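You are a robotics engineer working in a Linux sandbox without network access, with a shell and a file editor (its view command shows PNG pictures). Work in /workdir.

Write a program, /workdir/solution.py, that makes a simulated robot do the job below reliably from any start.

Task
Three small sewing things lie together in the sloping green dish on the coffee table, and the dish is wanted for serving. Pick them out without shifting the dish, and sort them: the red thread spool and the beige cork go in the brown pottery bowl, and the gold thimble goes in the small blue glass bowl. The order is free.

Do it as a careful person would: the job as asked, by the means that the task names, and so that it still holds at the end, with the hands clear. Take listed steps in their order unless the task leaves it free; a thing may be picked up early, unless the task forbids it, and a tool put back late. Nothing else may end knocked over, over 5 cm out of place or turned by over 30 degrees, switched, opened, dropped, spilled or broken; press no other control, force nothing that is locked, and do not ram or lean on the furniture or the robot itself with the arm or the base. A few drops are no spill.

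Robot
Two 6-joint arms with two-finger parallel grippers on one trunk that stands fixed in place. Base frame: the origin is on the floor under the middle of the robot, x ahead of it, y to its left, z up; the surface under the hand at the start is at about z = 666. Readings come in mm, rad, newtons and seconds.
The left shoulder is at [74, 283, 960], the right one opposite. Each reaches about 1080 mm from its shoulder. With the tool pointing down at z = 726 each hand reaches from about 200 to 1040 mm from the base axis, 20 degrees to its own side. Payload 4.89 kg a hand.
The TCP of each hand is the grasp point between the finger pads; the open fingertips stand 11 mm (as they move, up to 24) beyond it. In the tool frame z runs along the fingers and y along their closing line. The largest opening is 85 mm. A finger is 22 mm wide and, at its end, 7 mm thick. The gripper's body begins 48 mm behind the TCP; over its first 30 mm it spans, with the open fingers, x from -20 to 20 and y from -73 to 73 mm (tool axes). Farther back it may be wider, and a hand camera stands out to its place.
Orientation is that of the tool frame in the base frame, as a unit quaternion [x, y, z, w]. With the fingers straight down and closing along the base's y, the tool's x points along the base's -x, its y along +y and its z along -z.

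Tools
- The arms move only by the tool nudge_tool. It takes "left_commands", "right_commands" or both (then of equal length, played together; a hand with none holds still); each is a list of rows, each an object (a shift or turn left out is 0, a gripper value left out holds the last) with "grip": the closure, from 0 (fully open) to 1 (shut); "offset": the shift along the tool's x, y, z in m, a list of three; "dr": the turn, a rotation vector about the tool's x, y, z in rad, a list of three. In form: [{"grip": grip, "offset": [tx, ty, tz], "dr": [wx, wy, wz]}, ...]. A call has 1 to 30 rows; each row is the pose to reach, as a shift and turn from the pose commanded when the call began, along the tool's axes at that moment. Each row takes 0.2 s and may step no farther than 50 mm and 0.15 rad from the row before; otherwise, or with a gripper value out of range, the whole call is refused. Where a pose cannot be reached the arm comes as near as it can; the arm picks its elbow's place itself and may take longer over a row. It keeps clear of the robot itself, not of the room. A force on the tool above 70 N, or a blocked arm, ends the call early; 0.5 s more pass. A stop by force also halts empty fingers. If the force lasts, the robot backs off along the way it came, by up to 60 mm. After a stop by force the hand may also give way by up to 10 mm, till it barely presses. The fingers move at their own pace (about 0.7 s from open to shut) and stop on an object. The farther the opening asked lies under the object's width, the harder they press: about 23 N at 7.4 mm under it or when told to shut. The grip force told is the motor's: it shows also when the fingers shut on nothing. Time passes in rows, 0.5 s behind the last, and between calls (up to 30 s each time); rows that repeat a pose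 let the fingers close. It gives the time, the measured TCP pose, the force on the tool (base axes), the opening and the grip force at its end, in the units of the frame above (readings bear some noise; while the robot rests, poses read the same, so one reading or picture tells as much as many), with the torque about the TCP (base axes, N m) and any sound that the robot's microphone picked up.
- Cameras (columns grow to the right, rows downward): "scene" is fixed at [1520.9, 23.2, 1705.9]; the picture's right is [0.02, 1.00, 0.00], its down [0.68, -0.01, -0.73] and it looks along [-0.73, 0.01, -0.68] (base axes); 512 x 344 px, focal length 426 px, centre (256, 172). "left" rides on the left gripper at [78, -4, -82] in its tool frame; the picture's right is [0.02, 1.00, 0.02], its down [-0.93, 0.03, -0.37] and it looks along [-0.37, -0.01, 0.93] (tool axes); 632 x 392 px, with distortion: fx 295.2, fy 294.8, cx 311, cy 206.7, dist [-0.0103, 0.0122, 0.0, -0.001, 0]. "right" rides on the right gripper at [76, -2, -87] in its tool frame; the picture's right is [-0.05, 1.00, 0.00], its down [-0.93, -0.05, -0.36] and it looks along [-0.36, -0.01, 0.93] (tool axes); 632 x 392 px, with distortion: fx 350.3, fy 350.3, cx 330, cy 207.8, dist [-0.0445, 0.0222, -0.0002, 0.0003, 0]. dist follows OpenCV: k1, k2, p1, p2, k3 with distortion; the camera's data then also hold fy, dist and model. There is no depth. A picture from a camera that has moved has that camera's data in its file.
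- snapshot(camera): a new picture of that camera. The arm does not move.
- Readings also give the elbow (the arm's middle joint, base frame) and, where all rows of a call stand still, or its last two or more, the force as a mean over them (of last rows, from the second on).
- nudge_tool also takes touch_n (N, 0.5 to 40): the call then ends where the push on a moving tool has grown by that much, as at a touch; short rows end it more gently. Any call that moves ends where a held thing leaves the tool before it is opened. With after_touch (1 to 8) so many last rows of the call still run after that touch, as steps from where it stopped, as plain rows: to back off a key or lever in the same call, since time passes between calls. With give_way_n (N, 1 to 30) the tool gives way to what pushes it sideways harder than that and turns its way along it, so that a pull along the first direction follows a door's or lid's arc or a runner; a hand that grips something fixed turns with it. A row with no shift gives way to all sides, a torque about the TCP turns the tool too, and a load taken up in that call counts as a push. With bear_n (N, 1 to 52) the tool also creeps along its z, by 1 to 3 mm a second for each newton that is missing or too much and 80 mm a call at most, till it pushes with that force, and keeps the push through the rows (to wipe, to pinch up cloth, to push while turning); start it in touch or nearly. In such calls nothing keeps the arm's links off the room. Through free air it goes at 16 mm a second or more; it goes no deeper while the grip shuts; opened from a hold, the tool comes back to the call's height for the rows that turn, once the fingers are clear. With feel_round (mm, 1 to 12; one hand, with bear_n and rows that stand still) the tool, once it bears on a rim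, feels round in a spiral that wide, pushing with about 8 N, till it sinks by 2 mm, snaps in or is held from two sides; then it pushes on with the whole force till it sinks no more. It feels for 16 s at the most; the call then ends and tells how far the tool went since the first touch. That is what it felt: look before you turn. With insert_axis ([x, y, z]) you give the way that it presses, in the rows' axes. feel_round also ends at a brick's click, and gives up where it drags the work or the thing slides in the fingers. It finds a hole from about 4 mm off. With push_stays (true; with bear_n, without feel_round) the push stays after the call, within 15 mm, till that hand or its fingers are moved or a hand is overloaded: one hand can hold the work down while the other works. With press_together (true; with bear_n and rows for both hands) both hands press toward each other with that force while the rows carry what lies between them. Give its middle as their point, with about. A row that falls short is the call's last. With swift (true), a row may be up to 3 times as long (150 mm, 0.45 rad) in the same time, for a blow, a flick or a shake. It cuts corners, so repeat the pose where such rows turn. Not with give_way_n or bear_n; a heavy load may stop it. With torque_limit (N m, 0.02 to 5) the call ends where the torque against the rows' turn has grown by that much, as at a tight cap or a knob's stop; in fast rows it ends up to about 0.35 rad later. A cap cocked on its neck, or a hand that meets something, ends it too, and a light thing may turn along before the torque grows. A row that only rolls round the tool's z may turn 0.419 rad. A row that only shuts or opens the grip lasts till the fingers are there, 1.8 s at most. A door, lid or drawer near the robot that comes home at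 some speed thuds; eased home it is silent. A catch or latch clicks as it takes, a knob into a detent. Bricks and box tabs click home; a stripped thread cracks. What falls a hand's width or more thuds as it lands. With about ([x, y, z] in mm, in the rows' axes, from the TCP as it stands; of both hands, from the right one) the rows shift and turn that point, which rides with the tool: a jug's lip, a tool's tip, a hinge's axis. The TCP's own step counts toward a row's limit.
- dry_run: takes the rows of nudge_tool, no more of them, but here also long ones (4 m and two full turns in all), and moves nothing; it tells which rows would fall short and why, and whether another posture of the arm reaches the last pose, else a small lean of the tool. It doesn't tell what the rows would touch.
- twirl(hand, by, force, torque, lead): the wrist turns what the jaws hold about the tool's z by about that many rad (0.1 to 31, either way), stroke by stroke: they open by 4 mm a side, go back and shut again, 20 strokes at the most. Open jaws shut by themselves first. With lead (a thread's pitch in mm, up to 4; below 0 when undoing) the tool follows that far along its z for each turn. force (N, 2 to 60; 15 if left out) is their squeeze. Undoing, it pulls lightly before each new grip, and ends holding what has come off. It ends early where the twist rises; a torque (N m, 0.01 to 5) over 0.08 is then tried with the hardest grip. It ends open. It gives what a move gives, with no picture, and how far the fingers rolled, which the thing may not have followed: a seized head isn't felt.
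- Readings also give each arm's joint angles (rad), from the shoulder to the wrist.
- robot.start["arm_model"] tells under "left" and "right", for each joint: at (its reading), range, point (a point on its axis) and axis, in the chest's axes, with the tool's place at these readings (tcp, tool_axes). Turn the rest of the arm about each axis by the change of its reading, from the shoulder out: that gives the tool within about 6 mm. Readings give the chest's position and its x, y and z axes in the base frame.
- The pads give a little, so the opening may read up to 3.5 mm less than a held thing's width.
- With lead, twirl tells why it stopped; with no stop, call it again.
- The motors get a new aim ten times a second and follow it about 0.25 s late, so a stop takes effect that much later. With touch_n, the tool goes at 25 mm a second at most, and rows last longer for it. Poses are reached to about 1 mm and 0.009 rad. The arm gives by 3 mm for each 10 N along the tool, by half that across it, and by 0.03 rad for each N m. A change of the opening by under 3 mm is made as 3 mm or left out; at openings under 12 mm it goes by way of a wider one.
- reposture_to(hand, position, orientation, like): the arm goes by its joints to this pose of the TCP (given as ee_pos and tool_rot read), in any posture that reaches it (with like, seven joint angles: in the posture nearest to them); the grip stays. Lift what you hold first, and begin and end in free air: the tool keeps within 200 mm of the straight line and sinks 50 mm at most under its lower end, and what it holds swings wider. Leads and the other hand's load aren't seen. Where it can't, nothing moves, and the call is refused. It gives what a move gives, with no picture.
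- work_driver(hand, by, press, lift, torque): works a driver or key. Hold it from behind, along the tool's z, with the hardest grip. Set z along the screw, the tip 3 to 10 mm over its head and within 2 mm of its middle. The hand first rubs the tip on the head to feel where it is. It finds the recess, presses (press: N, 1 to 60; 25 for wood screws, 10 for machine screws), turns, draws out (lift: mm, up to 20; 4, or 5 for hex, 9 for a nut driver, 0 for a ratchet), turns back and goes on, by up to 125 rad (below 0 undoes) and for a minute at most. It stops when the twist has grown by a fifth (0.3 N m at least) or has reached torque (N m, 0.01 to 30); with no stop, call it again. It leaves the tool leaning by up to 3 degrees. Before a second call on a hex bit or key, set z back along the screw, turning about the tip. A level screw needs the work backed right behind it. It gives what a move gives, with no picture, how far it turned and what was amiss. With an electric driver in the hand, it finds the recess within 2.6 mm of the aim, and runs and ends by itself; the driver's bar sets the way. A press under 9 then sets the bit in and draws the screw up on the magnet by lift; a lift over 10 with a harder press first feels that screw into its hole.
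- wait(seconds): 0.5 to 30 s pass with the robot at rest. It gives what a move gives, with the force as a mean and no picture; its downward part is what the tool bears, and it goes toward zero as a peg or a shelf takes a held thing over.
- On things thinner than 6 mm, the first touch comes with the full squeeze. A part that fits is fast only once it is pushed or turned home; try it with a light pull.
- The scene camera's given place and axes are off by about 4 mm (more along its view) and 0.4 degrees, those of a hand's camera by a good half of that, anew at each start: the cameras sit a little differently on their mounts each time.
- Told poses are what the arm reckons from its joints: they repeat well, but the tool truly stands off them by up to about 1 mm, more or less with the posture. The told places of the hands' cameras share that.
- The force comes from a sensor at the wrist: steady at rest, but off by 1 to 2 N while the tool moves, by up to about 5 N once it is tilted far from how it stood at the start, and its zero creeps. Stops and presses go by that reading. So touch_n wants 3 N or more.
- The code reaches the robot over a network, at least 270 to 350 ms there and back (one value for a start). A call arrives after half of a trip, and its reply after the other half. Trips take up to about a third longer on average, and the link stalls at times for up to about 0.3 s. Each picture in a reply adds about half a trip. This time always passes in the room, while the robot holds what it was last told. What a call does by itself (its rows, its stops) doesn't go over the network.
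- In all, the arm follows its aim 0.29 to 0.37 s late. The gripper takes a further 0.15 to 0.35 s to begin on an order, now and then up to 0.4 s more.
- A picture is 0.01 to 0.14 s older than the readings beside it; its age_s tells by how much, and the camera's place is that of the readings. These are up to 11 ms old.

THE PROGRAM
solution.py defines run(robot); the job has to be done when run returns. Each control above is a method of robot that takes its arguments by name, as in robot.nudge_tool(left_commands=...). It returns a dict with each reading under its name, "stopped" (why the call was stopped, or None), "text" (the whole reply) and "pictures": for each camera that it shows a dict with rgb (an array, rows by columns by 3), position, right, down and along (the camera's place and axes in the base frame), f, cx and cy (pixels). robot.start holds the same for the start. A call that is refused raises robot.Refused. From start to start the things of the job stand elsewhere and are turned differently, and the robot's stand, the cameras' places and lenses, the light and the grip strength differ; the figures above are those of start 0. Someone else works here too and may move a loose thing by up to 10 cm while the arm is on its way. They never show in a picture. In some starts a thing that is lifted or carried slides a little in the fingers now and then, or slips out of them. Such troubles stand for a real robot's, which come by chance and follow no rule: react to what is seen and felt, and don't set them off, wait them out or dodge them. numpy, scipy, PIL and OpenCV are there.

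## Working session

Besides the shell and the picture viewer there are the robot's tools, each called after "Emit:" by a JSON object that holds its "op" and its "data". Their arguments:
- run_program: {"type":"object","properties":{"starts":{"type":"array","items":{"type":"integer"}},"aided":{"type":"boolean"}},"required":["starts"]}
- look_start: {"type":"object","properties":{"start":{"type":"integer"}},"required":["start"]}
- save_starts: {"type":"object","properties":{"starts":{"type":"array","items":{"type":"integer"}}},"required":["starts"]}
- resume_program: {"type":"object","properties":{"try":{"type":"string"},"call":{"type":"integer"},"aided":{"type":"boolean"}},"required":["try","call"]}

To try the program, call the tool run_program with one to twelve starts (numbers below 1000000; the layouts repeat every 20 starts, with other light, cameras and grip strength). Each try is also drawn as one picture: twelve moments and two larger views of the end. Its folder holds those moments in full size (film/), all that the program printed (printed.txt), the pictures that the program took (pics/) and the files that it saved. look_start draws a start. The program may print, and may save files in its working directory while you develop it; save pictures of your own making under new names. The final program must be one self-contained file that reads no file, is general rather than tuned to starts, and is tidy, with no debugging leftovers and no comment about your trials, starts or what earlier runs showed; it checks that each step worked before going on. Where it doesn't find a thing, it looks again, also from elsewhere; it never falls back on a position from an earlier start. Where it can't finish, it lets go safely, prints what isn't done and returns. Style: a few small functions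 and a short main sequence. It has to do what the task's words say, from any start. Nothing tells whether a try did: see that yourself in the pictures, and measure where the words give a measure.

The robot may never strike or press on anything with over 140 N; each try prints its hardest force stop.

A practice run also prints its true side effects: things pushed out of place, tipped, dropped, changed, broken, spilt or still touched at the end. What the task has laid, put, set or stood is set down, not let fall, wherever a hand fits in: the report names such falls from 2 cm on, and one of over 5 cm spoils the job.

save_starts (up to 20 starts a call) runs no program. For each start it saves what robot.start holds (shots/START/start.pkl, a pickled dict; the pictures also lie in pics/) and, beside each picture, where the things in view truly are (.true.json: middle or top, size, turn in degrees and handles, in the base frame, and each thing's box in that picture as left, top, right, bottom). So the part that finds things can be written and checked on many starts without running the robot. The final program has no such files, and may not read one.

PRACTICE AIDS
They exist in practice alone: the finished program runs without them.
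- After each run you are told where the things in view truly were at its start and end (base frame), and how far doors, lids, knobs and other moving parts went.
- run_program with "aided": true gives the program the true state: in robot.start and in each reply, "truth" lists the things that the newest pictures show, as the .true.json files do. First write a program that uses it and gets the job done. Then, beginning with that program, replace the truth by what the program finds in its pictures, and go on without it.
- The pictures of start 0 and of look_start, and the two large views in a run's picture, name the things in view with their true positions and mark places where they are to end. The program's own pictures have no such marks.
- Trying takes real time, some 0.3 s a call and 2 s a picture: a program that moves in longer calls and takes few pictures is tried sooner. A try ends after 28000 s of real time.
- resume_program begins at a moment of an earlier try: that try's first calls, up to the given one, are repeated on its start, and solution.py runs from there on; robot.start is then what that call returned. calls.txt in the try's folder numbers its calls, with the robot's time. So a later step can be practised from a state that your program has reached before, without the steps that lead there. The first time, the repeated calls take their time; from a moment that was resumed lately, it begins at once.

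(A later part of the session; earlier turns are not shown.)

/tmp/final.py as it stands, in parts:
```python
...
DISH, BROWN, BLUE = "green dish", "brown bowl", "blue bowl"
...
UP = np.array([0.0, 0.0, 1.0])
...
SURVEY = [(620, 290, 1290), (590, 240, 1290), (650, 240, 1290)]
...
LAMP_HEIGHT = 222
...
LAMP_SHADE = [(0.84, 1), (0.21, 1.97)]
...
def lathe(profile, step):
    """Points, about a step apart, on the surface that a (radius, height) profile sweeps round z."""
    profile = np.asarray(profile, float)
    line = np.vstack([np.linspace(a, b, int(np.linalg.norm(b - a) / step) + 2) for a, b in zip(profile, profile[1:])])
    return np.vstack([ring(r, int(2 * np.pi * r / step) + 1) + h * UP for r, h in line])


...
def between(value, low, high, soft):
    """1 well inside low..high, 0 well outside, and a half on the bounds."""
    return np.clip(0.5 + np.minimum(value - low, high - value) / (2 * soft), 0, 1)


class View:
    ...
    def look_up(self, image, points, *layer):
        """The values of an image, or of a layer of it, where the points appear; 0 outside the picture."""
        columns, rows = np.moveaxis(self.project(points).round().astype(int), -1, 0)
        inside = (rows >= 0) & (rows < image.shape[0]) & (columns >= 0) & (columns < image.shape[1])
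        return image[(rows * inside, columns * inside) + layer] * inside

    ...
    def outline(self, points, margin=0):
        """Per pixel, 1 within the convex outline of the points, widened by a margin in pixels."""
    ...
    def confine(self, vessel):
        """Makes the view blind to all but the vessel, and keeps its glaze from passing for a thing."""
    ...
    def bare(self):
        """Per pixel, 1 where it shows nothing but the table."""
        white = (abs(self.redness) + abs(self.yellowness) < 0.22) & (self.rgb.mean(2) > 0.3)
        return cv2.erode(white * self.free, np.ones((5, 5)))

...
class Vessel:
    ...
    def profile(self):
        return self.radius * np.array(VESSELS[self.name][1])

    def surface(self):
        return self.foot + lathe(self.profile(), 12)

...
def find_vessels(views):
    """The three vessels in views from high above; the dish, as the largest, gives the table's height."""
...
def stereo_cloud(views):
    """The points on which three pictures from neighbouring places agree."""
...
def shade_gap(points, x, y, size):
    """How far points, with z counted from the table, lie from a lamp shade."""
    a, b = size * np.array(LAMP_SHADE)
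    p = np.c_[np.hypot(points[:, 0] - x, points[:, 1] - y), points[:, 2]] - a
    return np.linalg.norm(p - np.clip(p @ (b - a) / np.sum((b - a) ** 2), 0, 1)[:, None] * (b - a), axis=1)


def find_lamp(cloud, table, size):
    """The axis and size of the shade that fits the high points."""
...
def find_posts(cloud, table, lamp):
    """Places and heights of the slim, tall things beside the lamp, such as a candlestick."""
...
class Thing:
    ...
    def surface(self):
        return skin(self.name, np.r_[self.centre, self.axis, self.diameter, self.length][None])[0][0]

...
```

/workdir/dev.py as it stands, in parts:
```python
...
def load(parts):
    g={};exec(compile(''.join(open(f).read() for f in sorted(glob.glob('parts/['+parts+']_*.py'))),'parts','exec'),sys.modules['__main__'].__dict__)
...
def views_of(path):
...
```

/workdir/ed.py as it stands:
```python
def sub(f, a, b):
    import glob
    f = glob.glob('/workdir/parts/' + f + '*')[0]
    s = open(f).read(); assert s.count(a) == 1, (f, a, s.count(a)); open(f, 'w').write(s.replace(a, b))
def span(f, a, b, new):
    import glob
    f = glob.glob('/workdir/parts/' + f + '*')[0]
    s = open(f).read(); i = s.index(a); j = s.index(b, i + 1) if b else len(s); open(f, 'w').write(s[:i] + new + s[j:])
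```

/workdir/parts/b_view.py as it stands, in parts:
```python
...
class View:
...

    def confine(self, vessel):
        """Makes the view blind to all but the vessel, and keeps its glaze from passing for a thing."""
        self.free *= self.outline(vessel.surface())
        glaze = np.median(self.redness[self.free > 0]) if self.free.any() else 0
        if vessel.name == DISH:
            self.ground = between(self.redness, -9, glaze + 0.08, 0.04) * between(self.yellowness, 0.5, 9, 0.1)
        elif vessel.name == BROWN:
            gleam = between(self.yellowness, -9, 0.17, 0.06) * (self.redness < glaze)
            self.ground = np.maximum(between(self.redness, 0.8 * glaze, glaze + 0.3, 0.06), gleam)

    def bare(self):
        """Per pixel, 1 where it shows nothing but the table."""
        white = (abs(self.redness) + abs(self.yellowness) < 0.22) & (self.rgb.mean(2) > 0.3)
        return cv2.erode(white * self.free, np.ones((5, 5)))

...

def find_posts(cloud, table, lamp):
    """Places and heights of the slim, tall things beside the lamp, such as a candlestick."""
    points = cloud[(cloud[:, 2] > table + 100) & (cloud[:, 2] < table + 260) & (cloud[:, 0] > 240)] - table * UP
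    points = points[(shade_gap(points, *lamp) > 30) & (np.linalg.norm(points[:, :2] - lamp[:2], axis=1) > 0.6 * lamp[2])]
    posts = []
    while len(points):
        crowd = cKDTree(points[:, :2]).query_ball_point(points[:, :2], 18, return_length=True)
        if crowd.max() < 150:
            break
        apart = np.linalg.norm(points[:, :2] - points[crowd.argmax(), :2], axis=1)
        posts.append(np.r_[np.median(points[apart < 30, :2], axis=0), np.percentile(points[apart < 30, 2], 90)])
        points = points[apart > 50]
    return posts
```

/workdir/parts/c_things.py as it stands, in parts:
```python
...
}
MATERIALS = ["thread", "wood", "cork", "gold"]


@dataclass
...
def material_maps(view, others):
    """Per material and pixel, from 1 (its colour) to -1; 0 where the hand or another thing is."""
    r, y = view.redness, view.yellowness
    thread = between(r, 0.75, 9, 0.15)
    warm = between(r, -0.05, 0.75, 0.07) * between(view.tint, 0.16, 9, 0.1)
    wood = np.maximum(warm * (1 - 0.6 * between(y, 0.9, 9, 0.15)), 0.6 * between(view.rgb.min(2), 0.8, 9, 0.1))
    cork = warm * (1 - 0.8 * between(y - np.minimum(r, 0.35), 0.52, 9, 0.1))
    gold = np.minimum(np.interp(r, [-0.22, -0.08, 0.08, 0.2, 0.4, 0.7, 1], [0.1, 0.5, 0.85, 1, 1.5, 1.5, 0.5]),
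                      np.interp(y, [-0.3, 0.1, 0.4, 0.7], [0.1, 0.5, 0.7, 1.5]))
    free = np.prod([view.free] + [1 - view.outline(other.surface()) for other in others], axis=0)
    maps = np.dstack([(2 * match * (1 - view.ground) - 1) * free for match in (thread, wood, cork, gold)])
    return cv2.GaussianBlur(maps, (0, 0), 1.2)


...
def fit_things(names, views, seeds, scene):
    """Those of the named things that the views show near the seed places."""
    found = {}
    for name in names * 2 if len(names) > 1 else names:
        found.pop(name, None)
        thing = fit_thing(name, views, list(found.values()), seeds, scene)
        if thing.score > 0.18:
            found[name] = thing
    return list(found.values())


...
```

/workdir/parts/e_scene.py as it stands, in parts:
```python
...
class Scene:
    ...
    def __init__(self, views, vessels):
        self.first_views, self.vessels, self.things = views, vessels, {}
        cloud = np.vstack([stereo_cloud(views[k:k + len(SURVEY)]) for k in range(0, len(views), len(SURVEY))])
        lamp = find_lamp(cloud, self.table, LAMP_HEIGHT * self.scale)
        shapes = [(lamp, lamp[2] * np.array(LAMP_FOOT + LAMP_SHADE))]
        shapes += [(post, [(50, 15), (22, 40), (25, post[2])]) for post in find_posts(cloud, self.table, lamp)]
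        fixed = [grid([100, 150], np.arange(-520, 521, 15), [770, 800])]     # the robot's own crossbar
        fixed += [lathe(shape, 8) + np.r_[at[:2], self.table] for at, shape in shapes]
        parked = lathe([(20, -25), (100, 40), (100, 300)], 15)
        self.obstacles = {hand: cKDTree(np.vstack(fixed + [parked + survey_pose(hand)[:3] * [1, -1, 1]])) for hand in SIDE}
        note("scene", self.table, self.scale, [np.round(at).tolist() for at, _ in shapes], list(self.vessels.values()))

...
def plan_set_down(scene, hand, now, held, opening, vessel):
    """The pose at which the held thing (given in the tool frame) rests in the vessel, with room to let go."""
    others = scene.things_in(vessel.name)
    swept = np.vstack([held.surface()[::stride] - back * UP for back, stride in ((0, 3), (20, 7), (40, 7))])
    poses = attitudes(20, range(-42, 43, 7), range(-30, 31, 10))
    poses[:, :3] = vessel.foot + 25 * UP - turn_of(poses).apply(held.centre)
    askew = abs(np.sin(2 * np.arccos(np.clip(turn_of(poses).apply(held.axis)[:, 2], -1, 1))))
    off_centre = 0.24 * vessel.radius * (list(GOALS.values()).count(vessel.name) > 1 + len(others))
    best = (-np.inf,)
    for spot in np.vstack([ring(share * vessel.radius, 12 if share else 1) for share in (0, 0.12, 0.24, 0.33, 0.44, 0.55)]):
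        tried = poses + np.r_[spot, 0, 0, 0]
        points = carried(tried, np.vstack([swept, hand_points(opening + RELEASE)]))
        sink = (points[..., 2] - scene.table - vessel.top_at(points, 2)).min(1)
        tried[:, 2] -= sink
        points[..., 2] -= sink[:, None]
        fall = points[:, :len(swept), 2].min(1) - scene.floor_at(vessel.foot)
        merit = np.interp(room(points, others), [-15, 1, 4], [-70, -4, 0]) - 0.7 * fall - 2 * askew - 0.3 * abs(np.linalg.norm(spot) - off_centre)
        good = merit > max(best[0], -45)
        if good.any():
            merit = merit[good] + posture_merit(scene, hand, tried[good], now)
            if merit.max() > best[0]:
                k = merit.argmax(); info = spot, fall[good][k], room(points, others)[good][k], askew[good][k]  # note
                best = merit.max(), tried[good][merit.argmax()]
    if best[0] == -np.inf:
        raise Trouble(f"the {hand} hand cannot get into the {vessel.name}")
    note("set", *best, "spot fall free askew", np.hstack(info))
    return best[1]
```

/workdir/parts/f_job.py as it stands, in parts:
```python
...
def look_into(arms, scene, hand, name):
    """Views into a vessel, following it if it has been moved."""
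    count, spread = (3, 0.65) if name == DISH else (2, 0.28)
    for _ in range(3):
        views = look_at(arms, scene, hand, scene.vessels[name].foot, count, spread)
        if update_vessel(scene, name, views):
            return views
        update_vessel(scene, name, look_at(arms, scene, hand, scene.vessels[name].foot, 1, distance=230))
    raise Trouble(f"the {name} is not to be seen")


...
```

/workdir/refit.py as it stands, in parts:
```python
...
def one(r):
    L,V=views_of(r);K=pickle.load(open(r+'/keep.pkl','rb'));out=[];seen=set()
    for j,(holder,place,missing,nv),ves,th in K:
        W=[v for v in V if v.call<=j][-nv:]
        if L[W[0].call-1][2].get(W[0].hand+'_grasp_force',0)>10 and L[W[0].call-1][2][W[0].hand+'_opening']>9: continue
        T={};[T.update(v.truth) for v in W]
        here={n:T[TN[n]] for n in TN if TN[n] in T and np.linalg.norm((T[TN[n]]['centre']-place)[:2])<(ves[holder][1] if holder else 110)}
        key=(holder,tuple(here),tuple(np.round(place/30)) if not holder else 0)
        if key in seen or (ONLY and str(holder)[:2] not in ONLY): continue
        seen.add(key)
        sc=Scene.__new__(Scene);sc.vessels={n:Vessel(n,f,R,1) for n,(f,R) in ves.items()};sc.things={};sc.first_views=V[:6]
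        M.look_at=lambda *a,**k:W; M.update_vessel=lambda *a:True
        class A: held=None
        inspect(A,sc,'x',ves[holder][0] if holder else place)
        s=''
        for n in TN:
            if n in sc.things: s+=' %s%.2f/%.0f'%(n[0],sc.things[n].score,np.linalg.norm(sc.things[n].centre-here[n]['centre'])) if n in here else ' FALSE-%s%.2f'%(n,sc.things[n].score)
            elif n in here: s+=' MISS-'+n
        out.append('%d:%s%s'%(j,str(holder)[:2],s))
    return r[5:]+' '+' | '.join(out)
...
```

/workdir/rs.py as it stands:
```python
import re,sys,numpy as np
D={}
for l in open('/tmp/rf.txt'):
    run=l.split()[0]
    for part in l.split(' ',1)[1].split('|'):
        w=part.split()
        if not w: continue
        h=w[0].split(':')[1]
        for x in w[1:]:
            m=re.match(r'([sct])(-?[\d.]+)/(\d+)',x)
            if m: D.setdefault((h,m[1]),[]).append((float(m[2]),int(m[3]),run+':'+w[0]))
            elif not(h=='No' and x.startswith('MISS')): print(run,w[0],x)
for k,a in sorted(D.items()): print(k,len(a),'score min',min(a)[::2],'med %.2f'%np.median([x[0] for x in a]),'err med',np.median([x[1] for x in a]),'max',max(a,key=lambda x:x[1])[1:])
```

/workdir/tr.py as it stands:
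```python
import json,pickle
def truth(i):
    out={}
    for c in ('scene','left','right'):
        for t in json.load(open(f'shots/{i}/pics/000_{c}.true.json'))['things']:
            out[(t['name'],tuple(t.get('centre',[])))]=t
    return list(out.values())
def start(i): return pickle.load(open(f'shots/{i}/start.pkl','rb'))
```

View /workdir/pics/o.png

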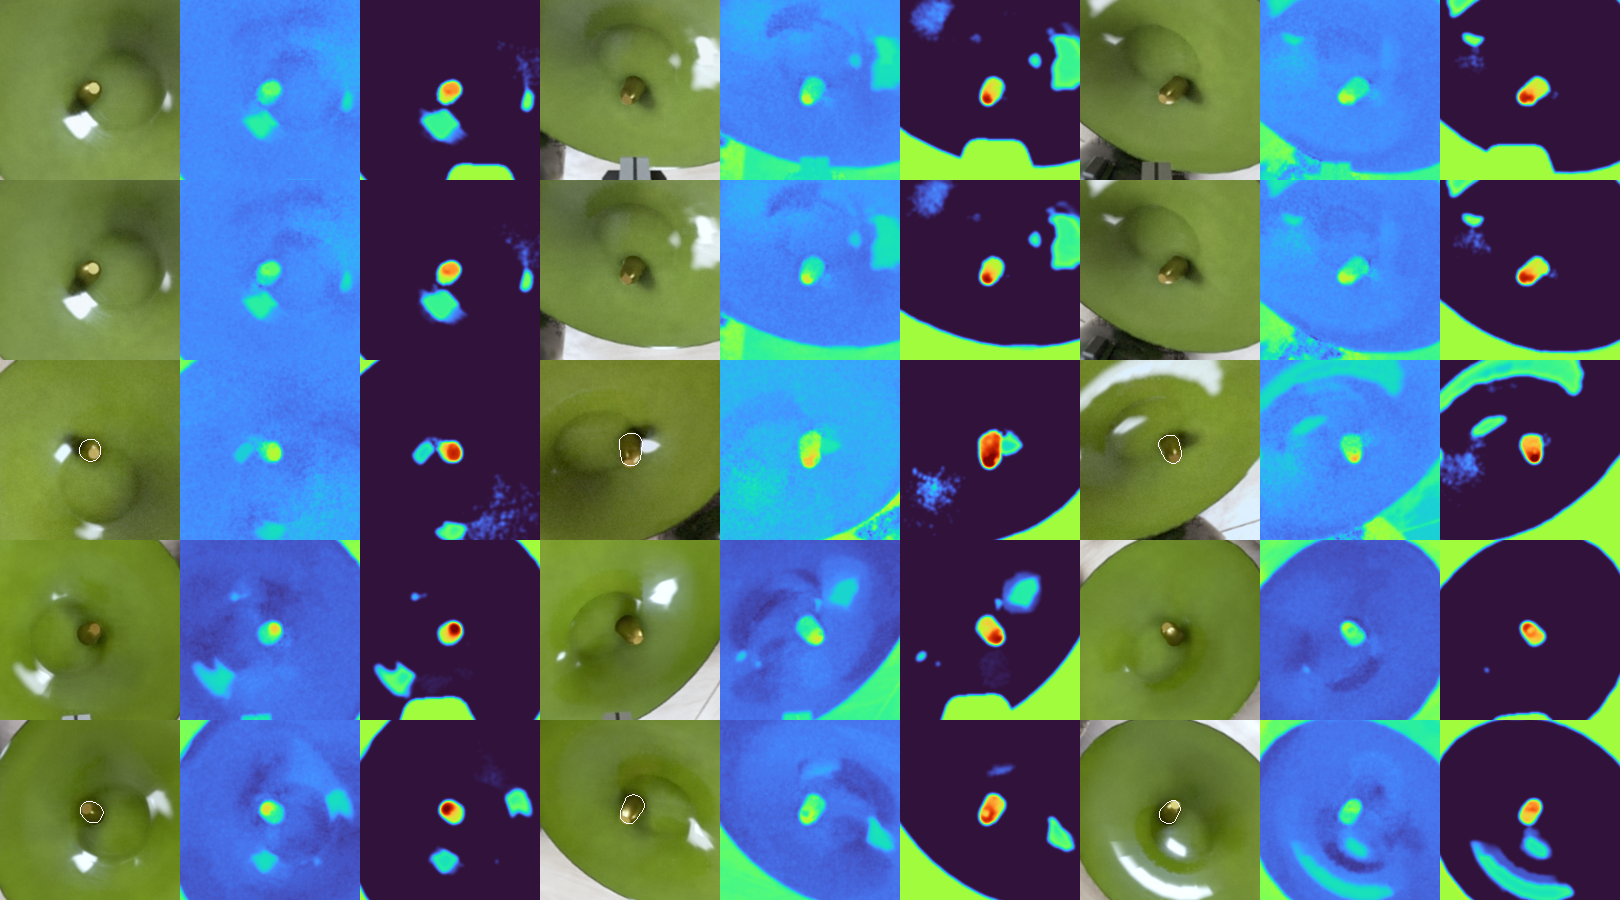

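```bash
cd /workdir && cat > h2.py <<'EOF'
from dev import *
def note(*a,**k): pass
load('abcdef')
from multiprocessing import Pool
cv2.setNumThreads(1)
def one(r):
    L,V=views_of(r);K=pickle.load(open(r+'/keep.pkl','rb'));A={'thimble':[],'cork':[],'bg':[]};G=[];seen=set()
    for j,(holder,place,missing,nv),ves,th in K:
        if holder!=DISH or 'thimble' not in th: continue
        key=(tuple(missing),tuple(np.round(th['thimble']['centre']/8)))
        if key in seen: continue
        seen.add(key)
        W=[v for v in V if v.call<=j][-nv:];T={n:Thing(**t) for n,t in th.items()};d=Vessel(DISH,*ves[DISH],1)
        for v in W:
            v.confine(d);f=v.free>0
            F=np.dstack([v.redness,v.yellowness,np.log(cv2.GaussianBlur(v.rgb[...,1],(0,0),.8)+.04)]);g=np.median(F[f],axis=0);G.append(g);F=np.dstack([F-g,F])
            M={n:v.outline(t.surface()) for n,t in T.items()};Mw={n:v.outline(t.surface(),4) for n,t in T.items()}
            for n in('thimble','cork'):
                if n in missing and n in T: A[n].append(F[(cv2.erode(M[n],np.ones((3,3)))>0)&f&(sum([Mw[o] for o in T if o!=n],0*M[n])==0)])
            inner=v.outline(d.foot+lathe(d.profile()[:-1],10))
            A['bg'].append(F[(inner>0)&f&(sum(Mw.values())==0)][::3])
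    return {k:np.vstack(a) for k,a in A.items() if a},G
with Pool(2) as p: R=p.map(one,sys.argv[1:])
D={k:np.vstack([a[k] for a,_ in R if k in a]) for k in('thimble','cork','bg')};pickle.dump(D,open('/tmp/D.pkl','wb'))
print(np.percentile(np.vstack([g for _,g in R]),[0,10,50,90,100],axis=0).round(2))
rows=[]
for c,rg in((1,(-1.4,.8)),(2,(-1.4,1.6))):
    row=[]
    for k,a in D.items():
        h=np.histogram2d(a[:,c],a[:,0],(100,100),(rg,(-.2,.8)))[0];h=np.log1p(h);im=cv2.resize(cv2.applyColorMap((h/h.max()*255).astype(np.uint8)[::-1],cv2.COLORMAP_TURBO),(400,400),interpolation=0)
        for x in np.arange(-.2,.8,.1): cv2.line(im,(int((x+.2)*400),0),(int((x+.2)*400),400),(128,128,128),1);cv2.putText(im,'%.1f'%x,(int((x+.2)*400),395),0,.35,(255,255,255))
        for y in np.arange(rg[0],rg[1],.2): p=int(400-(y-rg[0])/(rg[1]-rg[0])*400);cv2.line(im,(0,p),(400,p),(128,128,128),1);cv2.putText(im,'%.1f'%y,(0,p),0,.35,(255,255,255))
        cv2.putText(im,k,(300,15),0,.5,(255,255,255));row.append(im)
    rows.append(np.hstack(row))
cv2.imwrite('pics/o.png',np.vstack(rows))
EOF
time python h2.py runs/016_* runs/015_* runs/009_*
```

```text
[[-0.29  0.72 -0.87]
 [-0.26  0.87 -0.78]
 [-0.2   1.07 -0.68]
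 [-0.15  1.34 -0.57]
 [-0.09  1.67 -0.49]]
real	0m36.644s
user	1m3.571s
sys	0m3.408s
```

View /workdir/pics/o.png

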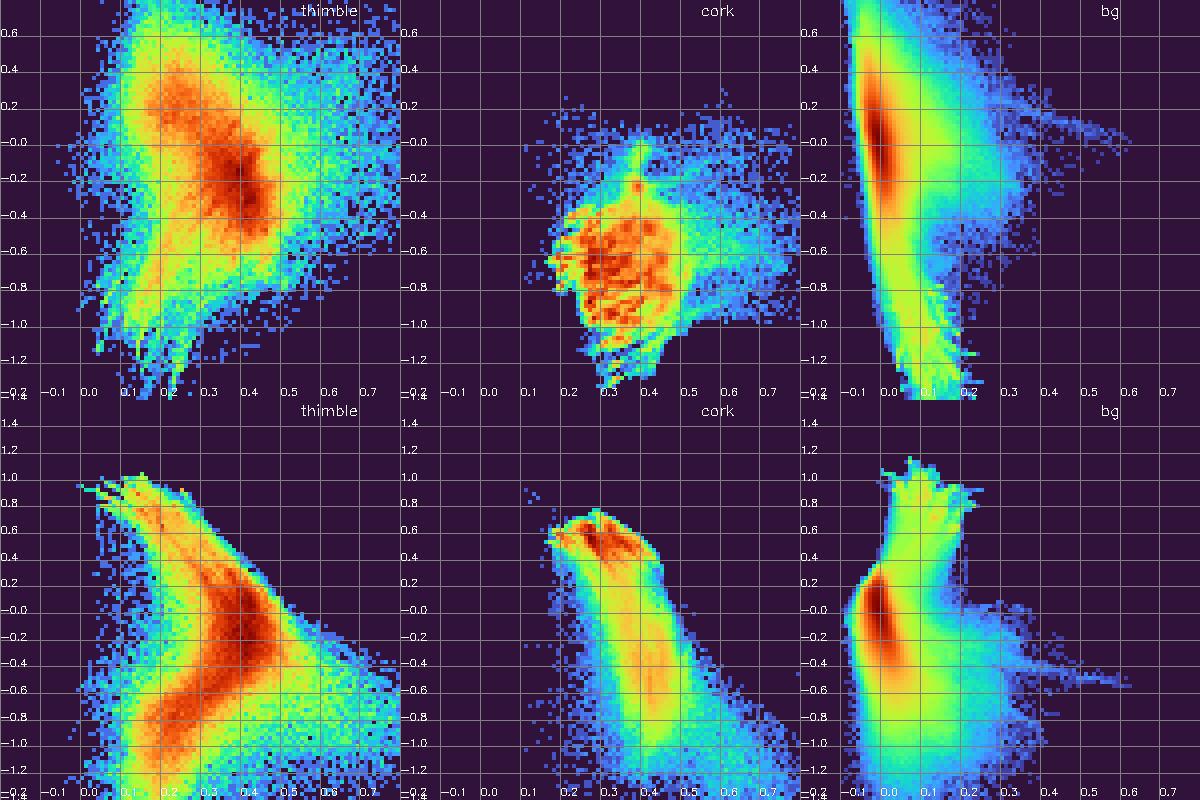

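```bash
cd /workdir && cp -r parts parts_v2 && python - <<'EOF'
from ed import *
sub('c','''    gold = np.minimum(np.interp(r, [-0.22, -0.08, 0.08, 0.2, 0.4, 0.7, 1], [0.1, 0.5, 0.85, 1, 1.5, 1.5, 0.5]),
''','''    mirrored = 0.2 * np.maximum(y - 0.7, 0)     # gold that mirrors the green dish is yellower and less red
    gold = np.minimum(np.interp(r + mirrored, [-0.22, -0.08, 0.08, 0.2, 0.4, 0.7, 1], [0.1, 0.5, 0.85, 1, 1.5, 1.5, 0.5]),
''')
sub('c','thing.score > 0.18','thing.score > PLAINLY_SEEN')
sub('c','''MATERIALS = ["thread", "wood", "cork", "gold"]
''','''MATERIALS = ["thread", "wood", "cork", "gold"]
PLAINLY_SEEN = 0.18     # the score from which on a fit counts as the thing
''')
sub('b','''def find_posts(cloud, table, lamp):
    """Places and heights of the slim, tall things beside the lamp, such as a candlestick."""
    points = cloud[(cloud[:, 2] > table + 100) & (cloud[:, 2] < table + 260) & (cloud[:, 0] > 240)] - table * UP
    points = points[(shade_gap(points, *lamp) > 30) & (np.linalg.norm(points[:, :2] - lamp[:2], axis=1) > 0.6 * lamp[2])]
''','''def find_posts(clouds, table, lamp):
    """Places and heights of the slim, tall things beside the lamp, such as a candlestick."""
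    shade = lathe(lamp[2] * np.array(LAMP_SHADE), 30) + np.r_[lamp[:2], table]
    points = np.vstack([cloud[view.look_up(view.outline(shade), cloud) == 0] for view, cloud in clouds.items()]) - table * UP
    points = points[(points[:, 2] > 100) & (points[:, 2] < 260) & (points[:, 0] > 240)]
    points = points[(shade_gap(points, *lamp) > 30) & (np.linalg.norm(points[:, :2] - lamp[:2], axis=1) > 0.6 * lamp[2])]
''')
sub('e','''        cloud = np.vstack([stereo_cloud(views[k:k + len(SURVEY)]) for k in range(0, len(views), len(SURVEY))])
        lamp = find_lamp(cloud, self.table, LAMP_HEIGHT * self.scale)
''','''        clouds = {group[-1]: stereo_cloud(group) for group in np.reshape(views, (-1, len(SURVEY)))}
        lamp = find_lamp(np.vstack(list(clouds.values())), self.table, LAMP_HEIGHT * self.scale)
''')
sub('e','find_posts(cloud, self.table, lamp)','find_posts(clouds, self.table, lamp)')
EOF
sed -i 's/^cv2.setNumThreads(1)$/cv2.setNumThreads(1);PLAINLY_SEEN=0.03/' refit.py
cat > posts.py <<'EOF'
from dev import *
def note(*a,**k): pass
load('abcdef')
from multiprocessing import Pool
cv2.setNumThreads(1)
def one(r):
    L=pickle.load(open(r+'/log.pkl','rb'));T={}
    for n,k,o in L[::-1]: T.update({t['name']:t for t in o.get('truth',[])})
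    pickle.dump(L[:17],open('/tmp/p%d/log.pkl'%os.getpid(),'wb')) if os.makedirs('/tmp/p%d'%os.getpid(),exist_ok=True) is None else 0
    _,V=views_of('/tmp/p%d'%os.getpid());V=V[:6]
    ves=find_vessels(V);table=ves[DISH].foot[2];sc=ves[DISH].radius/105
    clouds={g[-1]:stereo_cloud(g) for g in np.reshape(V,(-1,3))}
    lamp=find_lamp(np.vstack(list(clouds.values())),table,LAMP_HEIGHT*sc)
    P=find_posts(clouds,table,lamp)
    shade = lathe(lamp[2] * np.array(LAMP_SHADE), 30) + np.r_[lamp[:2], table]
    points = np.vstack([cloud[view.look_up(view.outline(shade), cloud) == 0] for view, cloud in clouds.items()]) - table * UP
    points = points[(points[:, 2] > 100) & (points[:, 2] < 260) & (points[:, 0] > 240)]
    points = points[(shade_gap(points, *lamp) > 30) & (np.linalg.norm(points[:, :2] - lamp[:2], axis=1) > 0.6 * lamp[2])]
    C=[]
    for _ in range(3):
        if not len(points): break
        crowd = cKDTree(points[:, :2]).query_ball_point(points[:, :2], 18, return_length=True);p=points[crowd.argmax()];C.append((int(crowd.max()),p.astype(int).tolist()))
        points=points[np.linalg.norm(points[:,:2]-p[:2],axis=1)>50]
    c=T.get('candlestick',{}).get('centre')
    return '%s lamperr %.0f posts %s true %s lampdist %s crowds %s'%(r[5:],np.linalg.norm(lamp[:2]-T['table lamp']['centre'][:2]),[p.astype(int).tolist() for p in P],c and c[:2],c and int(np.linalg.norm(c[:2]-lamp[:2])),[C[0][0]]+C[1:2] if C else C)
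import os
with Pool(2) as p:
    for s in p.imap(one,sys.argv[1:]): print(s)
EOF
time python posts.py runs/016_* runs/015_* runs/009_* runs/010_start{1,11,8}
```

```text
016_start200 lamperr 3 posts [[446, 297, 191]] true [448.0, 296.0] lampdist 289 crowds [1190, (21, [746, 128, 118])]
016_start202 lamperr 7 posts [[446, 319, 192]] true [453.0, 318.0] lampdist 349 crowds [785, (53, [744, 176, 103])]
016_start204 lamperr 3 posts [[928, 41, 204]] true [929.0, 42.0] lampdist 281 crowds [835, (27, [931, 237, 113])]
016_start206 lamperr 2 posts [[803, 198, 190]] true [801.0, 200.0] lampdist 328 crowds [439, (17, [810, -278, 175])]
016_start213 lamperr 3 posts [[831, 89, 164]] true [832.0, 91.0] lampdist 249 crowds [409, (25, [709, 146, 121])]
016_start215 lamperr 3 posts [[901, 131, 198]] true [905.0, 128.0] lampdist 319 crowds [501, (38, [564, -123, 118])]
016_start216 lamperr 2 posts [[904, 135, 162]] true [907.0, 136.0] lampdist 314 crowds [268, (26, [610, 193, 126])]
016_start217 lamperr 4 posts [[849, -314, 196]] true [852.0, -312.0] lampdist 328 crowds [663, (11, [313, -447, 205])]
016_start218 lamperr 5 posts [[869, -249, 199]] true [868.0, -247.0] lampdist 326 crowds [571, (11, [666, -106, 113])]
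016_start219 lamperr 4 posts [[855, 138, 180], [1156, 159, 130]] true [852.0, 137.0] lampdist 271 crowds [333, (165, [1155, 161, 116])]
015_start10 lamperr 4 posts [[869, 139, 177]] true [867.0, 138.0] lampdist 268 crowds [468, (16, [578, -296, 259])]
015_start12 lamperr 2 posts [[770, -266, 194]] true [767.0, -269.0] lampdist 273 crowds [913, (24, [531, 185, 101])]
015_start14 lamperr 4 posts [[856, 52, 184]] true [858.0, 53.0] lampdist 299 crowds [729, (96, [1181, -17, 102])]
015_start3 lamperr 4 posts [[824, 235, 192]] true [824.0, 229.0] lampdist 293 crowds [565, (20, [597, 271, 106])]
015_start5 lamperr 4 posts [[519, 327, 202]] true [527.0, 328.0] lampdist 290 crowds [934, (10, [901, -193, 109])]
015_start9 lamperr 8 posts [[869, 261, 181]] true [869.0, 261.0] lampdist 336 crowds [638, (23, [427, -144, 109])]
009_start13 lamperr 2 posts [[834, 91, 171]] true [832.0, 91.0] lampdist 249 crowds [586, (29, [689, -131, 100])]
009_start16 lamperr 3 posts [[906, 135, 171]] true [907.0, 136.0] lampdist 317 crowds [474, (20, [449, -133, 118])]
009_start18 lamperr 9 posts [[864, -248, 196]] true [868.0, -247.0] lampdist 328 crowds [680, (98, [938, -440, 100])]
009_start2 lamperr 4 posts [[446, 321, 189]] true [453.0, 318.0] lampdist 347 crowds [809, (93, [756, -295, 112])]
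009_start4 lamperr 2 posts [[927, 45, 196]] true [929.0, 42.0] lampdist 283 crowds [573, (22, [769, -88, 146])]
009_start7 lamperr 4 posts [[844, 168, 170]] true [845.0, 168.0] lampdist 249 crowds [627, (70, [1076, 320, 115])]
010_start1 lamperr 7 posts [[885, 158, 185]] true [883.0, 159.0] lampdist 303 crowds [709, (15, [745, -47, 102])]
010_start11 lamperr 1 posts [[846, 284, 197]] true [844.0, 278.0] lampdist 349 crowds [630, (14, [734, 5, 104])]
010_start8 lamperr 5 posts [[894, 211, 187]] true [898.0, 211.0] lampdist 322 crowds [429, (40, [830, 272, 112])]
real	1m55.846s
user	3m28.327s
sys	0m9.034s
```

```bash
cd /workdir && sed -i 's/key=(holder,tuple(here),tuple(np.round(place\/30)) if not holder else 0)/key=(holder,tuple(here),tuple(np.round(place\/30)) if not holder else tuple(np.round(np.array(list(here.values())[0]["centre"])\/4)) if len(here)==1 else 0)/' refit.py && time python refit.py runs/016_* runs/015_* > /tmp/rf.txt; python rs.py
```

```text
016_start200 141:gr FALSE-thimble0.26
016_start217 103:bl FALSE-cork0.09
016_start217 103:bl MISS-thimble
015_start10 76:br FALSE-cork0.23
015_start14 61:br FALSE-thimble0.24
015_start5 84:br MISS-spool
015_start5 84:br FALSE-cork0.29
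015_start9 149:No FALSE-cork0.18
015_start9 172:bl FALSE-cork0.15
015_start9 172:bl MISS-thimble
('No', 'c') 5 score min (0.64, '015_start10:99:No') med 0.80 err med 1.0 max (2, '015_start10:99:No')
('No', 's') 3 score min (0.51, '015_start10:39:No') med 0.64 err med 1.0 max (3, '015_start14:38:No')
('No', 't') 5 score min (0.46, '015_start3:106:No') med 0.61 err med 2.0 max (3, '015_start3:106:No')
('bl', 't') 14 score min (0.36, '015_start10:170:bl') med 0.47 err med 2.0 max (3, '016_start215:104:bl')
('br', 'c') 15 score min (0.31, '016_start204:77:br') med 0.50 err med 3.0 max (9, '016_start204:77:br')
('br', 's') 30 score min (0.22, '015_start5:156:br') med 0.70 err med 2.0 max (4, '015_start3:38:br')
('gr', 'c') 33 score min (0.47, '016_start216:22:gr') med 0.66 err med 2.0 max (3, '016_start202:22:gr')
('gr', 's') 16 score min (0.35, '015_start9:22:gr') med 0.47 err med 1.5 max (3, '016_start200:22:gr')
('gr', 't') 49 score min (0.26, '016_start219:95:gr') med 0.70 err med 2.0 max (38, '016_start216:22:gr')
real	4m40.329s
user	8m55.515s
sys	0m3.617s
```

```bash
cd /workdir && python maps.py 016_start200:141:thimble 016_start216:22:thimble 015_start10:76:cork 015_start14:61:thimble 015_start5:84:spool 015_start5:156:spool; grep -e start200 -e start216 -e start219 /tmp/rf.txt
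```

```text
016_start200:141:thimble {'cork': np.float64(0.77), 'thimble': np.float64(0.26)} [-0.18, -0.15, -0.1]
016_start216:22:thimble {'spool': np.float64(0.47), 'cork': np.float64(0.47), 'thimble': np.float64(0.45)} [-0.21, -0.17, -0.21]
015_start10:76:cork {'spool': np.float64(0.47), 'cork': np.float64(0.23)} [0.0, 0.0]
015_start14:61:thimble {'spool': np.float64(0.72), 'thimble': np.float64(0.24)} [-0.07, 0.0]
015_start5:84:spool {'cork': np.float64(0.29)} [0.0, 0.0]
015_start5:156:spool {'spool': np.float64(0.22), 'cork': np.float64(0.65)} [0.0, 0.0]
016_start200 22:gr s0.46/3 c0.58/2 t0.98/1 | 45:br s0.46/1 | 51:gr c0.78/2 t0.80/3 | 131:bl t0.47/2 | 141:gr c0.77/1 FALSE-thimble0.26
016_start216 22:gr s0.47/1 c0.47/2 t0.45/38 | 45:br s0.69/1 | 51:gr c0.68/2 t0.57/6 | 74:br s0.70/1 c0.84/4 | 80:gr t0.70/1 | 95:gr t0.52/2 | 142:bl t0.48/2
016_start219 22:gr s0.52/2 c0.63/2 t0.34/1 | 45:br s0.70/3 | 51:gr c0.55/2 t0.76/2 | 74:br s0.68/1 c0.60/5 | 80:gr t0.52/2 | 95:gr t0.26/1 | 127:bl | 164:bl t0.45/1
```

View /workdir/pics/o.png

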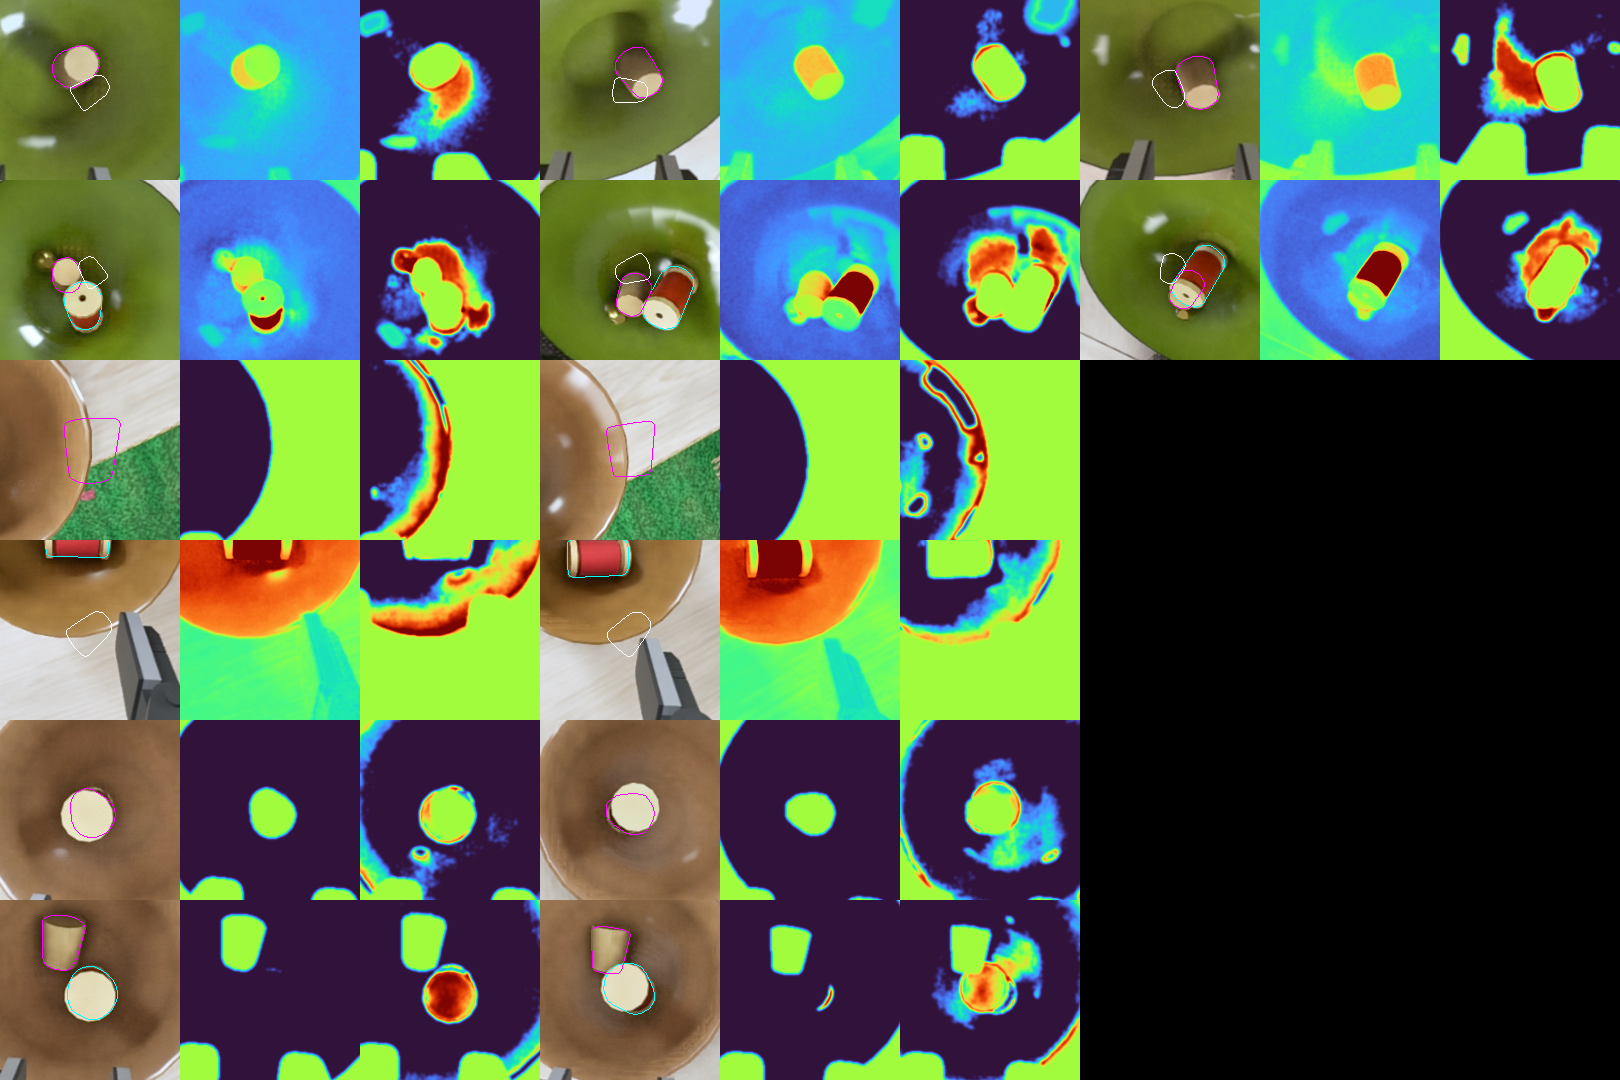

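```bash
cd /workdir && python - <<'EOF'
from ed import *
sub('c','''    mirrored = 0.2 * np.maximum(y - 0.7, 0)     # gold that mirrors the green dish is yellower and less red
''','''    # Gold that mirrors the green dish is yellower and less red, but so is the shadow beside another thing.
    mirrored = 0 if others else 0.3 * np.maximum(y - 0.7, 0)
''')
span('b','    def confine(self, vessel):','    def bare(self):','''    def confine(self, vessel):
        """Keeps the vessel's glaze, and all that is outside the vessel, from passing for a thing."""
        inside = self.outline(vessel.surface())
        glaze = np.median(self.redness[inside * self.free > 0]) if np.any(inside * self.free) else 0
        if vessel.name == DISH:
            self.ground = between(self.redness, -9, glaze + 0.08, 0.04) * between(self.yellowness, 0.5, 9, 0.1)
        elif vessel.name == BROWN:
            gleam = between(self.yellowness, -9, 0.17, 0.06) * (self.redness < glaze)
            self.ground = np.maximum(between(self.redness, 0.8 * glaze, glaze + 0.3, 0.06), gleam)
        self.ground = np.maximum(self.ground, 1 - inside)

''')
sub('f','count, spread = (3, 0.65) if name == DISH else (2, 0.28)','count, spread = {DISH: (3, 0.65), BROWN: (3, 0.38), BLUE: (2, 0.28)}[name]')
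EOF
grep -e stopped -e ' set ' -e 'found.*spool' runs/016_start213/notes.txt | sed 's/np.float64//g' | cut -c1-330 | sed -n 3,16p
python - <<'EOF'
import pickle,numpy as np,cv2
L=pickle.load(open('/workdir/runs/016_start213/log.pkl','rb'))
ims=[]
for j,(n,k,o) in enumerate(L):
    if n=='snapshot' and 62<j<100:
        print(j,[(t['name'][:6],t['centre'],t['yaw']) for t in o['truth'] if t['name'] in('cork','thread spool','porridge bowl')])
        if j in(67,76,94,97): ims.append(o['pictures'][k['camera']]['rgb'][...,::-1])
cv2.imwrite('/workdir/pics/o.png',np.vstack([np.hstack(ims[:2]),np.hstack(ims[2:4])]))
EOF
```

```text
[46] found Thing(name='spool', centre=array([705.23, 166.37, 601.34]), axis=array([-0.86, -0.51,  0.06]), diameter=(26.314546141268092), length=(39.53543858939473), score=(0.7263341175001409))
[65] found Thing(name='spool', centre=array([704.22, 167.08, 600.63]), axis=array([0.87, 0.49, 0.03]), diameter=(26.27439413549889), length=(39.13457643666358), score=(0.6980998159813158))
[65] set -7.584016180676538 [719.27 143.7  620.55  -1.05  -0.12   0.21] spot fall free askew [  7.67 -13.29   0.     0.     3.34   0.51]
[69] stopped stopped in row 18 (right hand): the force on the tool changed by as much as was asked; the commanded pose now lies on the row's line, as far along as the tool got 22.8 [0.7, 0.3, -0.2]
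[74] found Thing(name='spool', centre=array([704.92, 167.99, 600.5 ]), axis=array([0.86, 0.5 , 0.03]), diameter=(26.47540379203011), length=(38.71241108715393), score=(0.7074896591614621))
[74] set -6.698213891705532 [719.86 143.09 620.55  -1.05  -0.12   0.21] spot fall free askew [  7.67 -13.29   0.     0.     4.46   0.51]
[78] stopped stopped in row 19 (right hand): the force on the tool changed by as much as was asked; the commanded pose now lies on the row's line, as far along as the tool got 22.8 [0.5, 0.2, -0.2]
[83] found Thing(name='spool', centre=array([704.49, 168.22, 600.21]), axis=array([0.86, 0.5 , 0.03]), diameter=(26.76019015855731), length=(39.159679966148865), score=(0.6943107807272197))
[83] set -6.85761799692653 [719.26 143.68 620.55  -1.05  -0.12   0.21] spot fall free askew [  7.67 -13.29   0.     0.     3.88   0.51]
[87] stopped stopped in row 19 (right hand): the force on the tool changed by as much as was asked; the commanded pose now lies on the row's line, as far along as the tool got 22.8 [0.4, 0.4, 0.0]
[92] found Thing(name='spool', centre=array([704.76, 168.84, 600.  ]), axis=array([0.87, 0.5 , 0.03]), diameter=(26.445566772255965), length=(38.943284514227805), score=(0.7117253896130651))
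[92] set -6.697368980622943 [719.85 143.08 620.55  -1.05  -0.12   0.21] spot fall free askew [  7.67 -13.29   0.     0.     5.25   0.51]
[96] stopped stopped in row 27 (right hand): the force on the tool changed by as much as was asked; the commanded pose now lies on the row's line, as far along as the tool got 22.8 [0.4, 0.1, 0.2]
[104] found Thing(name='spool', centre=array([704.5 , 169.42, 600.2 ]), axis=array([ 0.86,  0.51, -0.05]), diameter=(26.667335553536287), length=(38.75471663358776), score=(0.7400694645431256))
63 [('thread', [704.0, 168.0, 602.0], 120.0), ('porrid', [712.0, 157.0, 612.0], -25.0), ('cork', [711.0, 117.0, 704.0], -110.0)]
65 [('thread', [704.0, 168.0, 602.0], 120.0), ('porrid', [712.0, 157.0, 612.0], -25.0), ('cork', [716.0, 146.0, 701.0], -129.0)]
67 [('thread', [704.0, 168.0, 602.0], 120.0), ('porrid', [712.0, 157.0, 612.0], -25.0), ('cork', [707.0, 166.0, 702.0], -107.0)]
72 [('thread', [704.0, 168.0, 601.0], 120.0), ('porrid', [712.0, 157.0, 612.0], -25.0), ('cork', [708.0, 118.0, 704.0], -110.0)]
74 [('thread', [704.0, 168.0, 601.0], 120.0), ('porrid', [712.0, 157.0, 612.0], -25.0), ('cork', [713.0, 147.0, 702.0], -129.0)]
76 [('thread', [704.0, 168.0, 601.0], 120.0), ('porrid', [712.0, 157.0, 612.0], -25.0), ('cork', [708.0, 166.0, 701.0], -107.0)]
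81 [('thread', [705.0, 169.0, 601.0], 120.0), ('porrid', [712.0, 157.0, 612.0], -25.0), ('cork', [709.0, 118.0, 704.0], -110.0)]
83 [('thread', [705.0, 169.0, 601.0], 120.0), ('porrid', [712.0, 157.0, 612.0], -25.0), ('cork', [714.0, 147.0, 701.0], -129.0)]
85 [('thread', [705.0, 169.0, 601.0], 120.0), ('porrid', [712.0, 157.0, 612.0], -25.0), ('cork', [707.0, 166.0, 702.0], -107.0)]
90 [('thread', [705.0, 169.0, 601.0], 120.0), ('porrid', [712.0, 157.0, 612.0], -25.0), ('cork', [709.0, 118.0, 704.0], -110.0)]
92 [('thread', [705.0, 169.0, 601.0], 120.0), ('porrid', [712.0, 157.0, 612.0], -25.0), ('cork', [713.0, 148.0, 701.0], -129.0)]
94 [('thread', [705.0, 169.0, 601.0], 120.0), ('porrid', [712.0, 157.0, 612.0], -25.0), ('cork', [707.0, 165.0, 701.0], -107.0)]
97 [('thread', [703.0, 171.0, 602.0], 120.0), ('porrid', [712.0, 157.0, 612.0], -25.0), ('cork', [720.0, 145.0, 605.0], -107.0)]
```

View /workdir/pics/o.png

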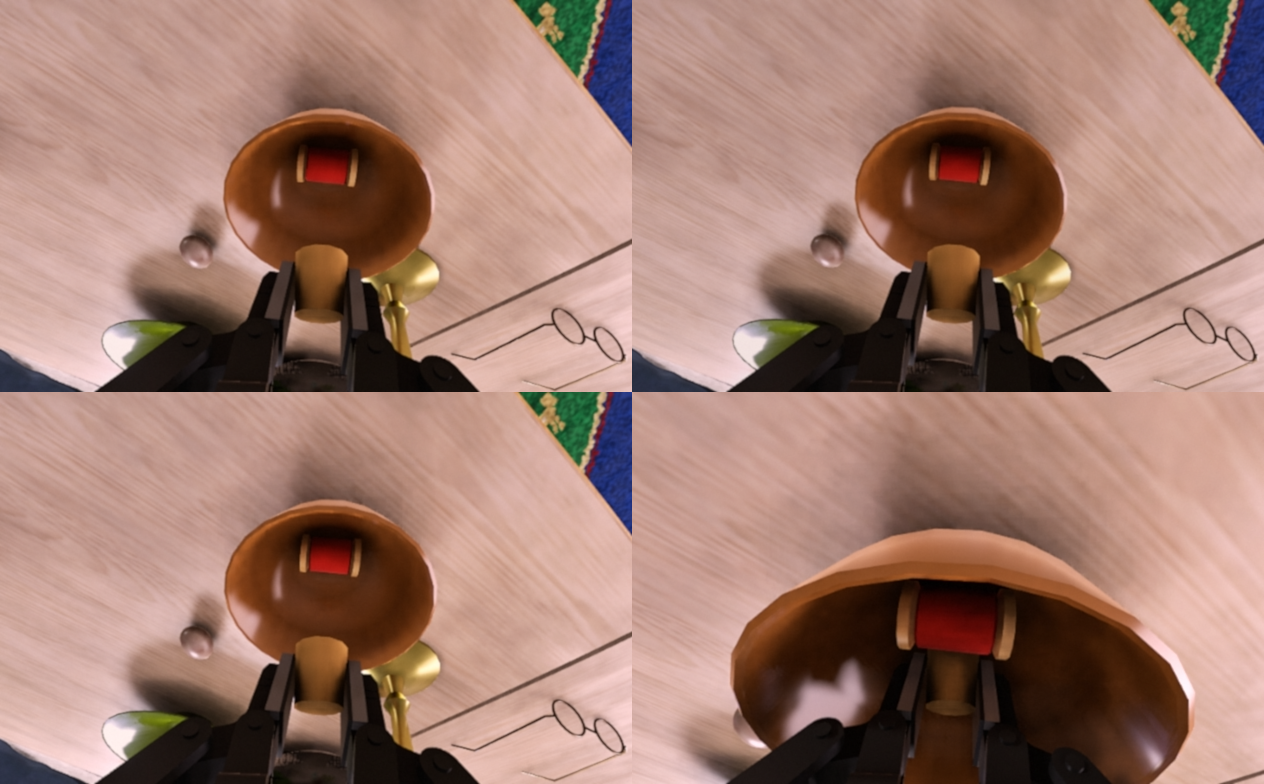

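```bash
cd /workdir && python - <<'EOF'
from ed import *
sub('e','[-15, 1, 4], [-70, -4, 0]','[-15, 1, 8], [-75, -9, 0]')
EOF
grep -H -e gripped runs/016_start*/notes.txt | sed 's/np.float64//g;s/runs.016_start//;s/.notes.txt//' | awk '{print $1,$3,substr($4,1,4),$5,$6,$7,$8}' | column -c 200; sed -n '/^\[51\] found/,/^\[66\] grasp/p' runs/016_start202/notes.txt | sed 's/np.float64//g' | cut -c1-260
```

```text
[51] found Thing(name='cork', centre=array([808.3 , 214.09, 676.9 ]), axis=array([-0.  ,  0.03,  1.  ]), diameter=(28.066341728923874), length=(30.268352271052798), score=(0.7703624034346627))
[51] found Thing(name='thimble', centre=array([785.65, 203.97, 669.95]), axis=array([ 0.96, -0.26, -0.06]), diameter=(18.723358577351497), length=(24.05997443774035), score=(0.491270797343282))
[51] grasp right cork 21.03925003600547 [807.99 213.25 688.45   1.22  -0.18  -0.49] 38.066341728923874 28.066341728923874 gap depth aside floor room slant access [ 5.   13.    5.    1.17  3.01  0.76 34.8 ]
[56] lowered [ 0.09  0.75 -1.45] False
[57] gripped 26.4 28.066341728923874 [-1.7, 0.2, 2.6] 34.8
[60] stopped stopped in row 14 (right hand): the held thing left the tool; the commanded pose is now the measured one 0.0 [-0.3, -0.7, -0.7]
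[60] TROUBLE the cork has slipped out of the fingers
[66] inspect None [ 812.83 -116.92  776.61] ['cork']
[66] found Thing(name='cork', centre=array([805.64, -93.29, 668.62]), axis=array([0.02, 0.01, 1.  ]), diameter=(28.447329449342522), length=(30.210691814083805), score=(0.7992166442492014))
[66] grasp right cork 24.587742564132647 [805.64 -93.29 679.03  -0.35   0.     0.  ] 44.44732944934252 28.447329449342522 gap depth aside floor room slant access [ 8.   13.    0.    2.62 20.    0.92 60.  ]bash: column: command not found
```

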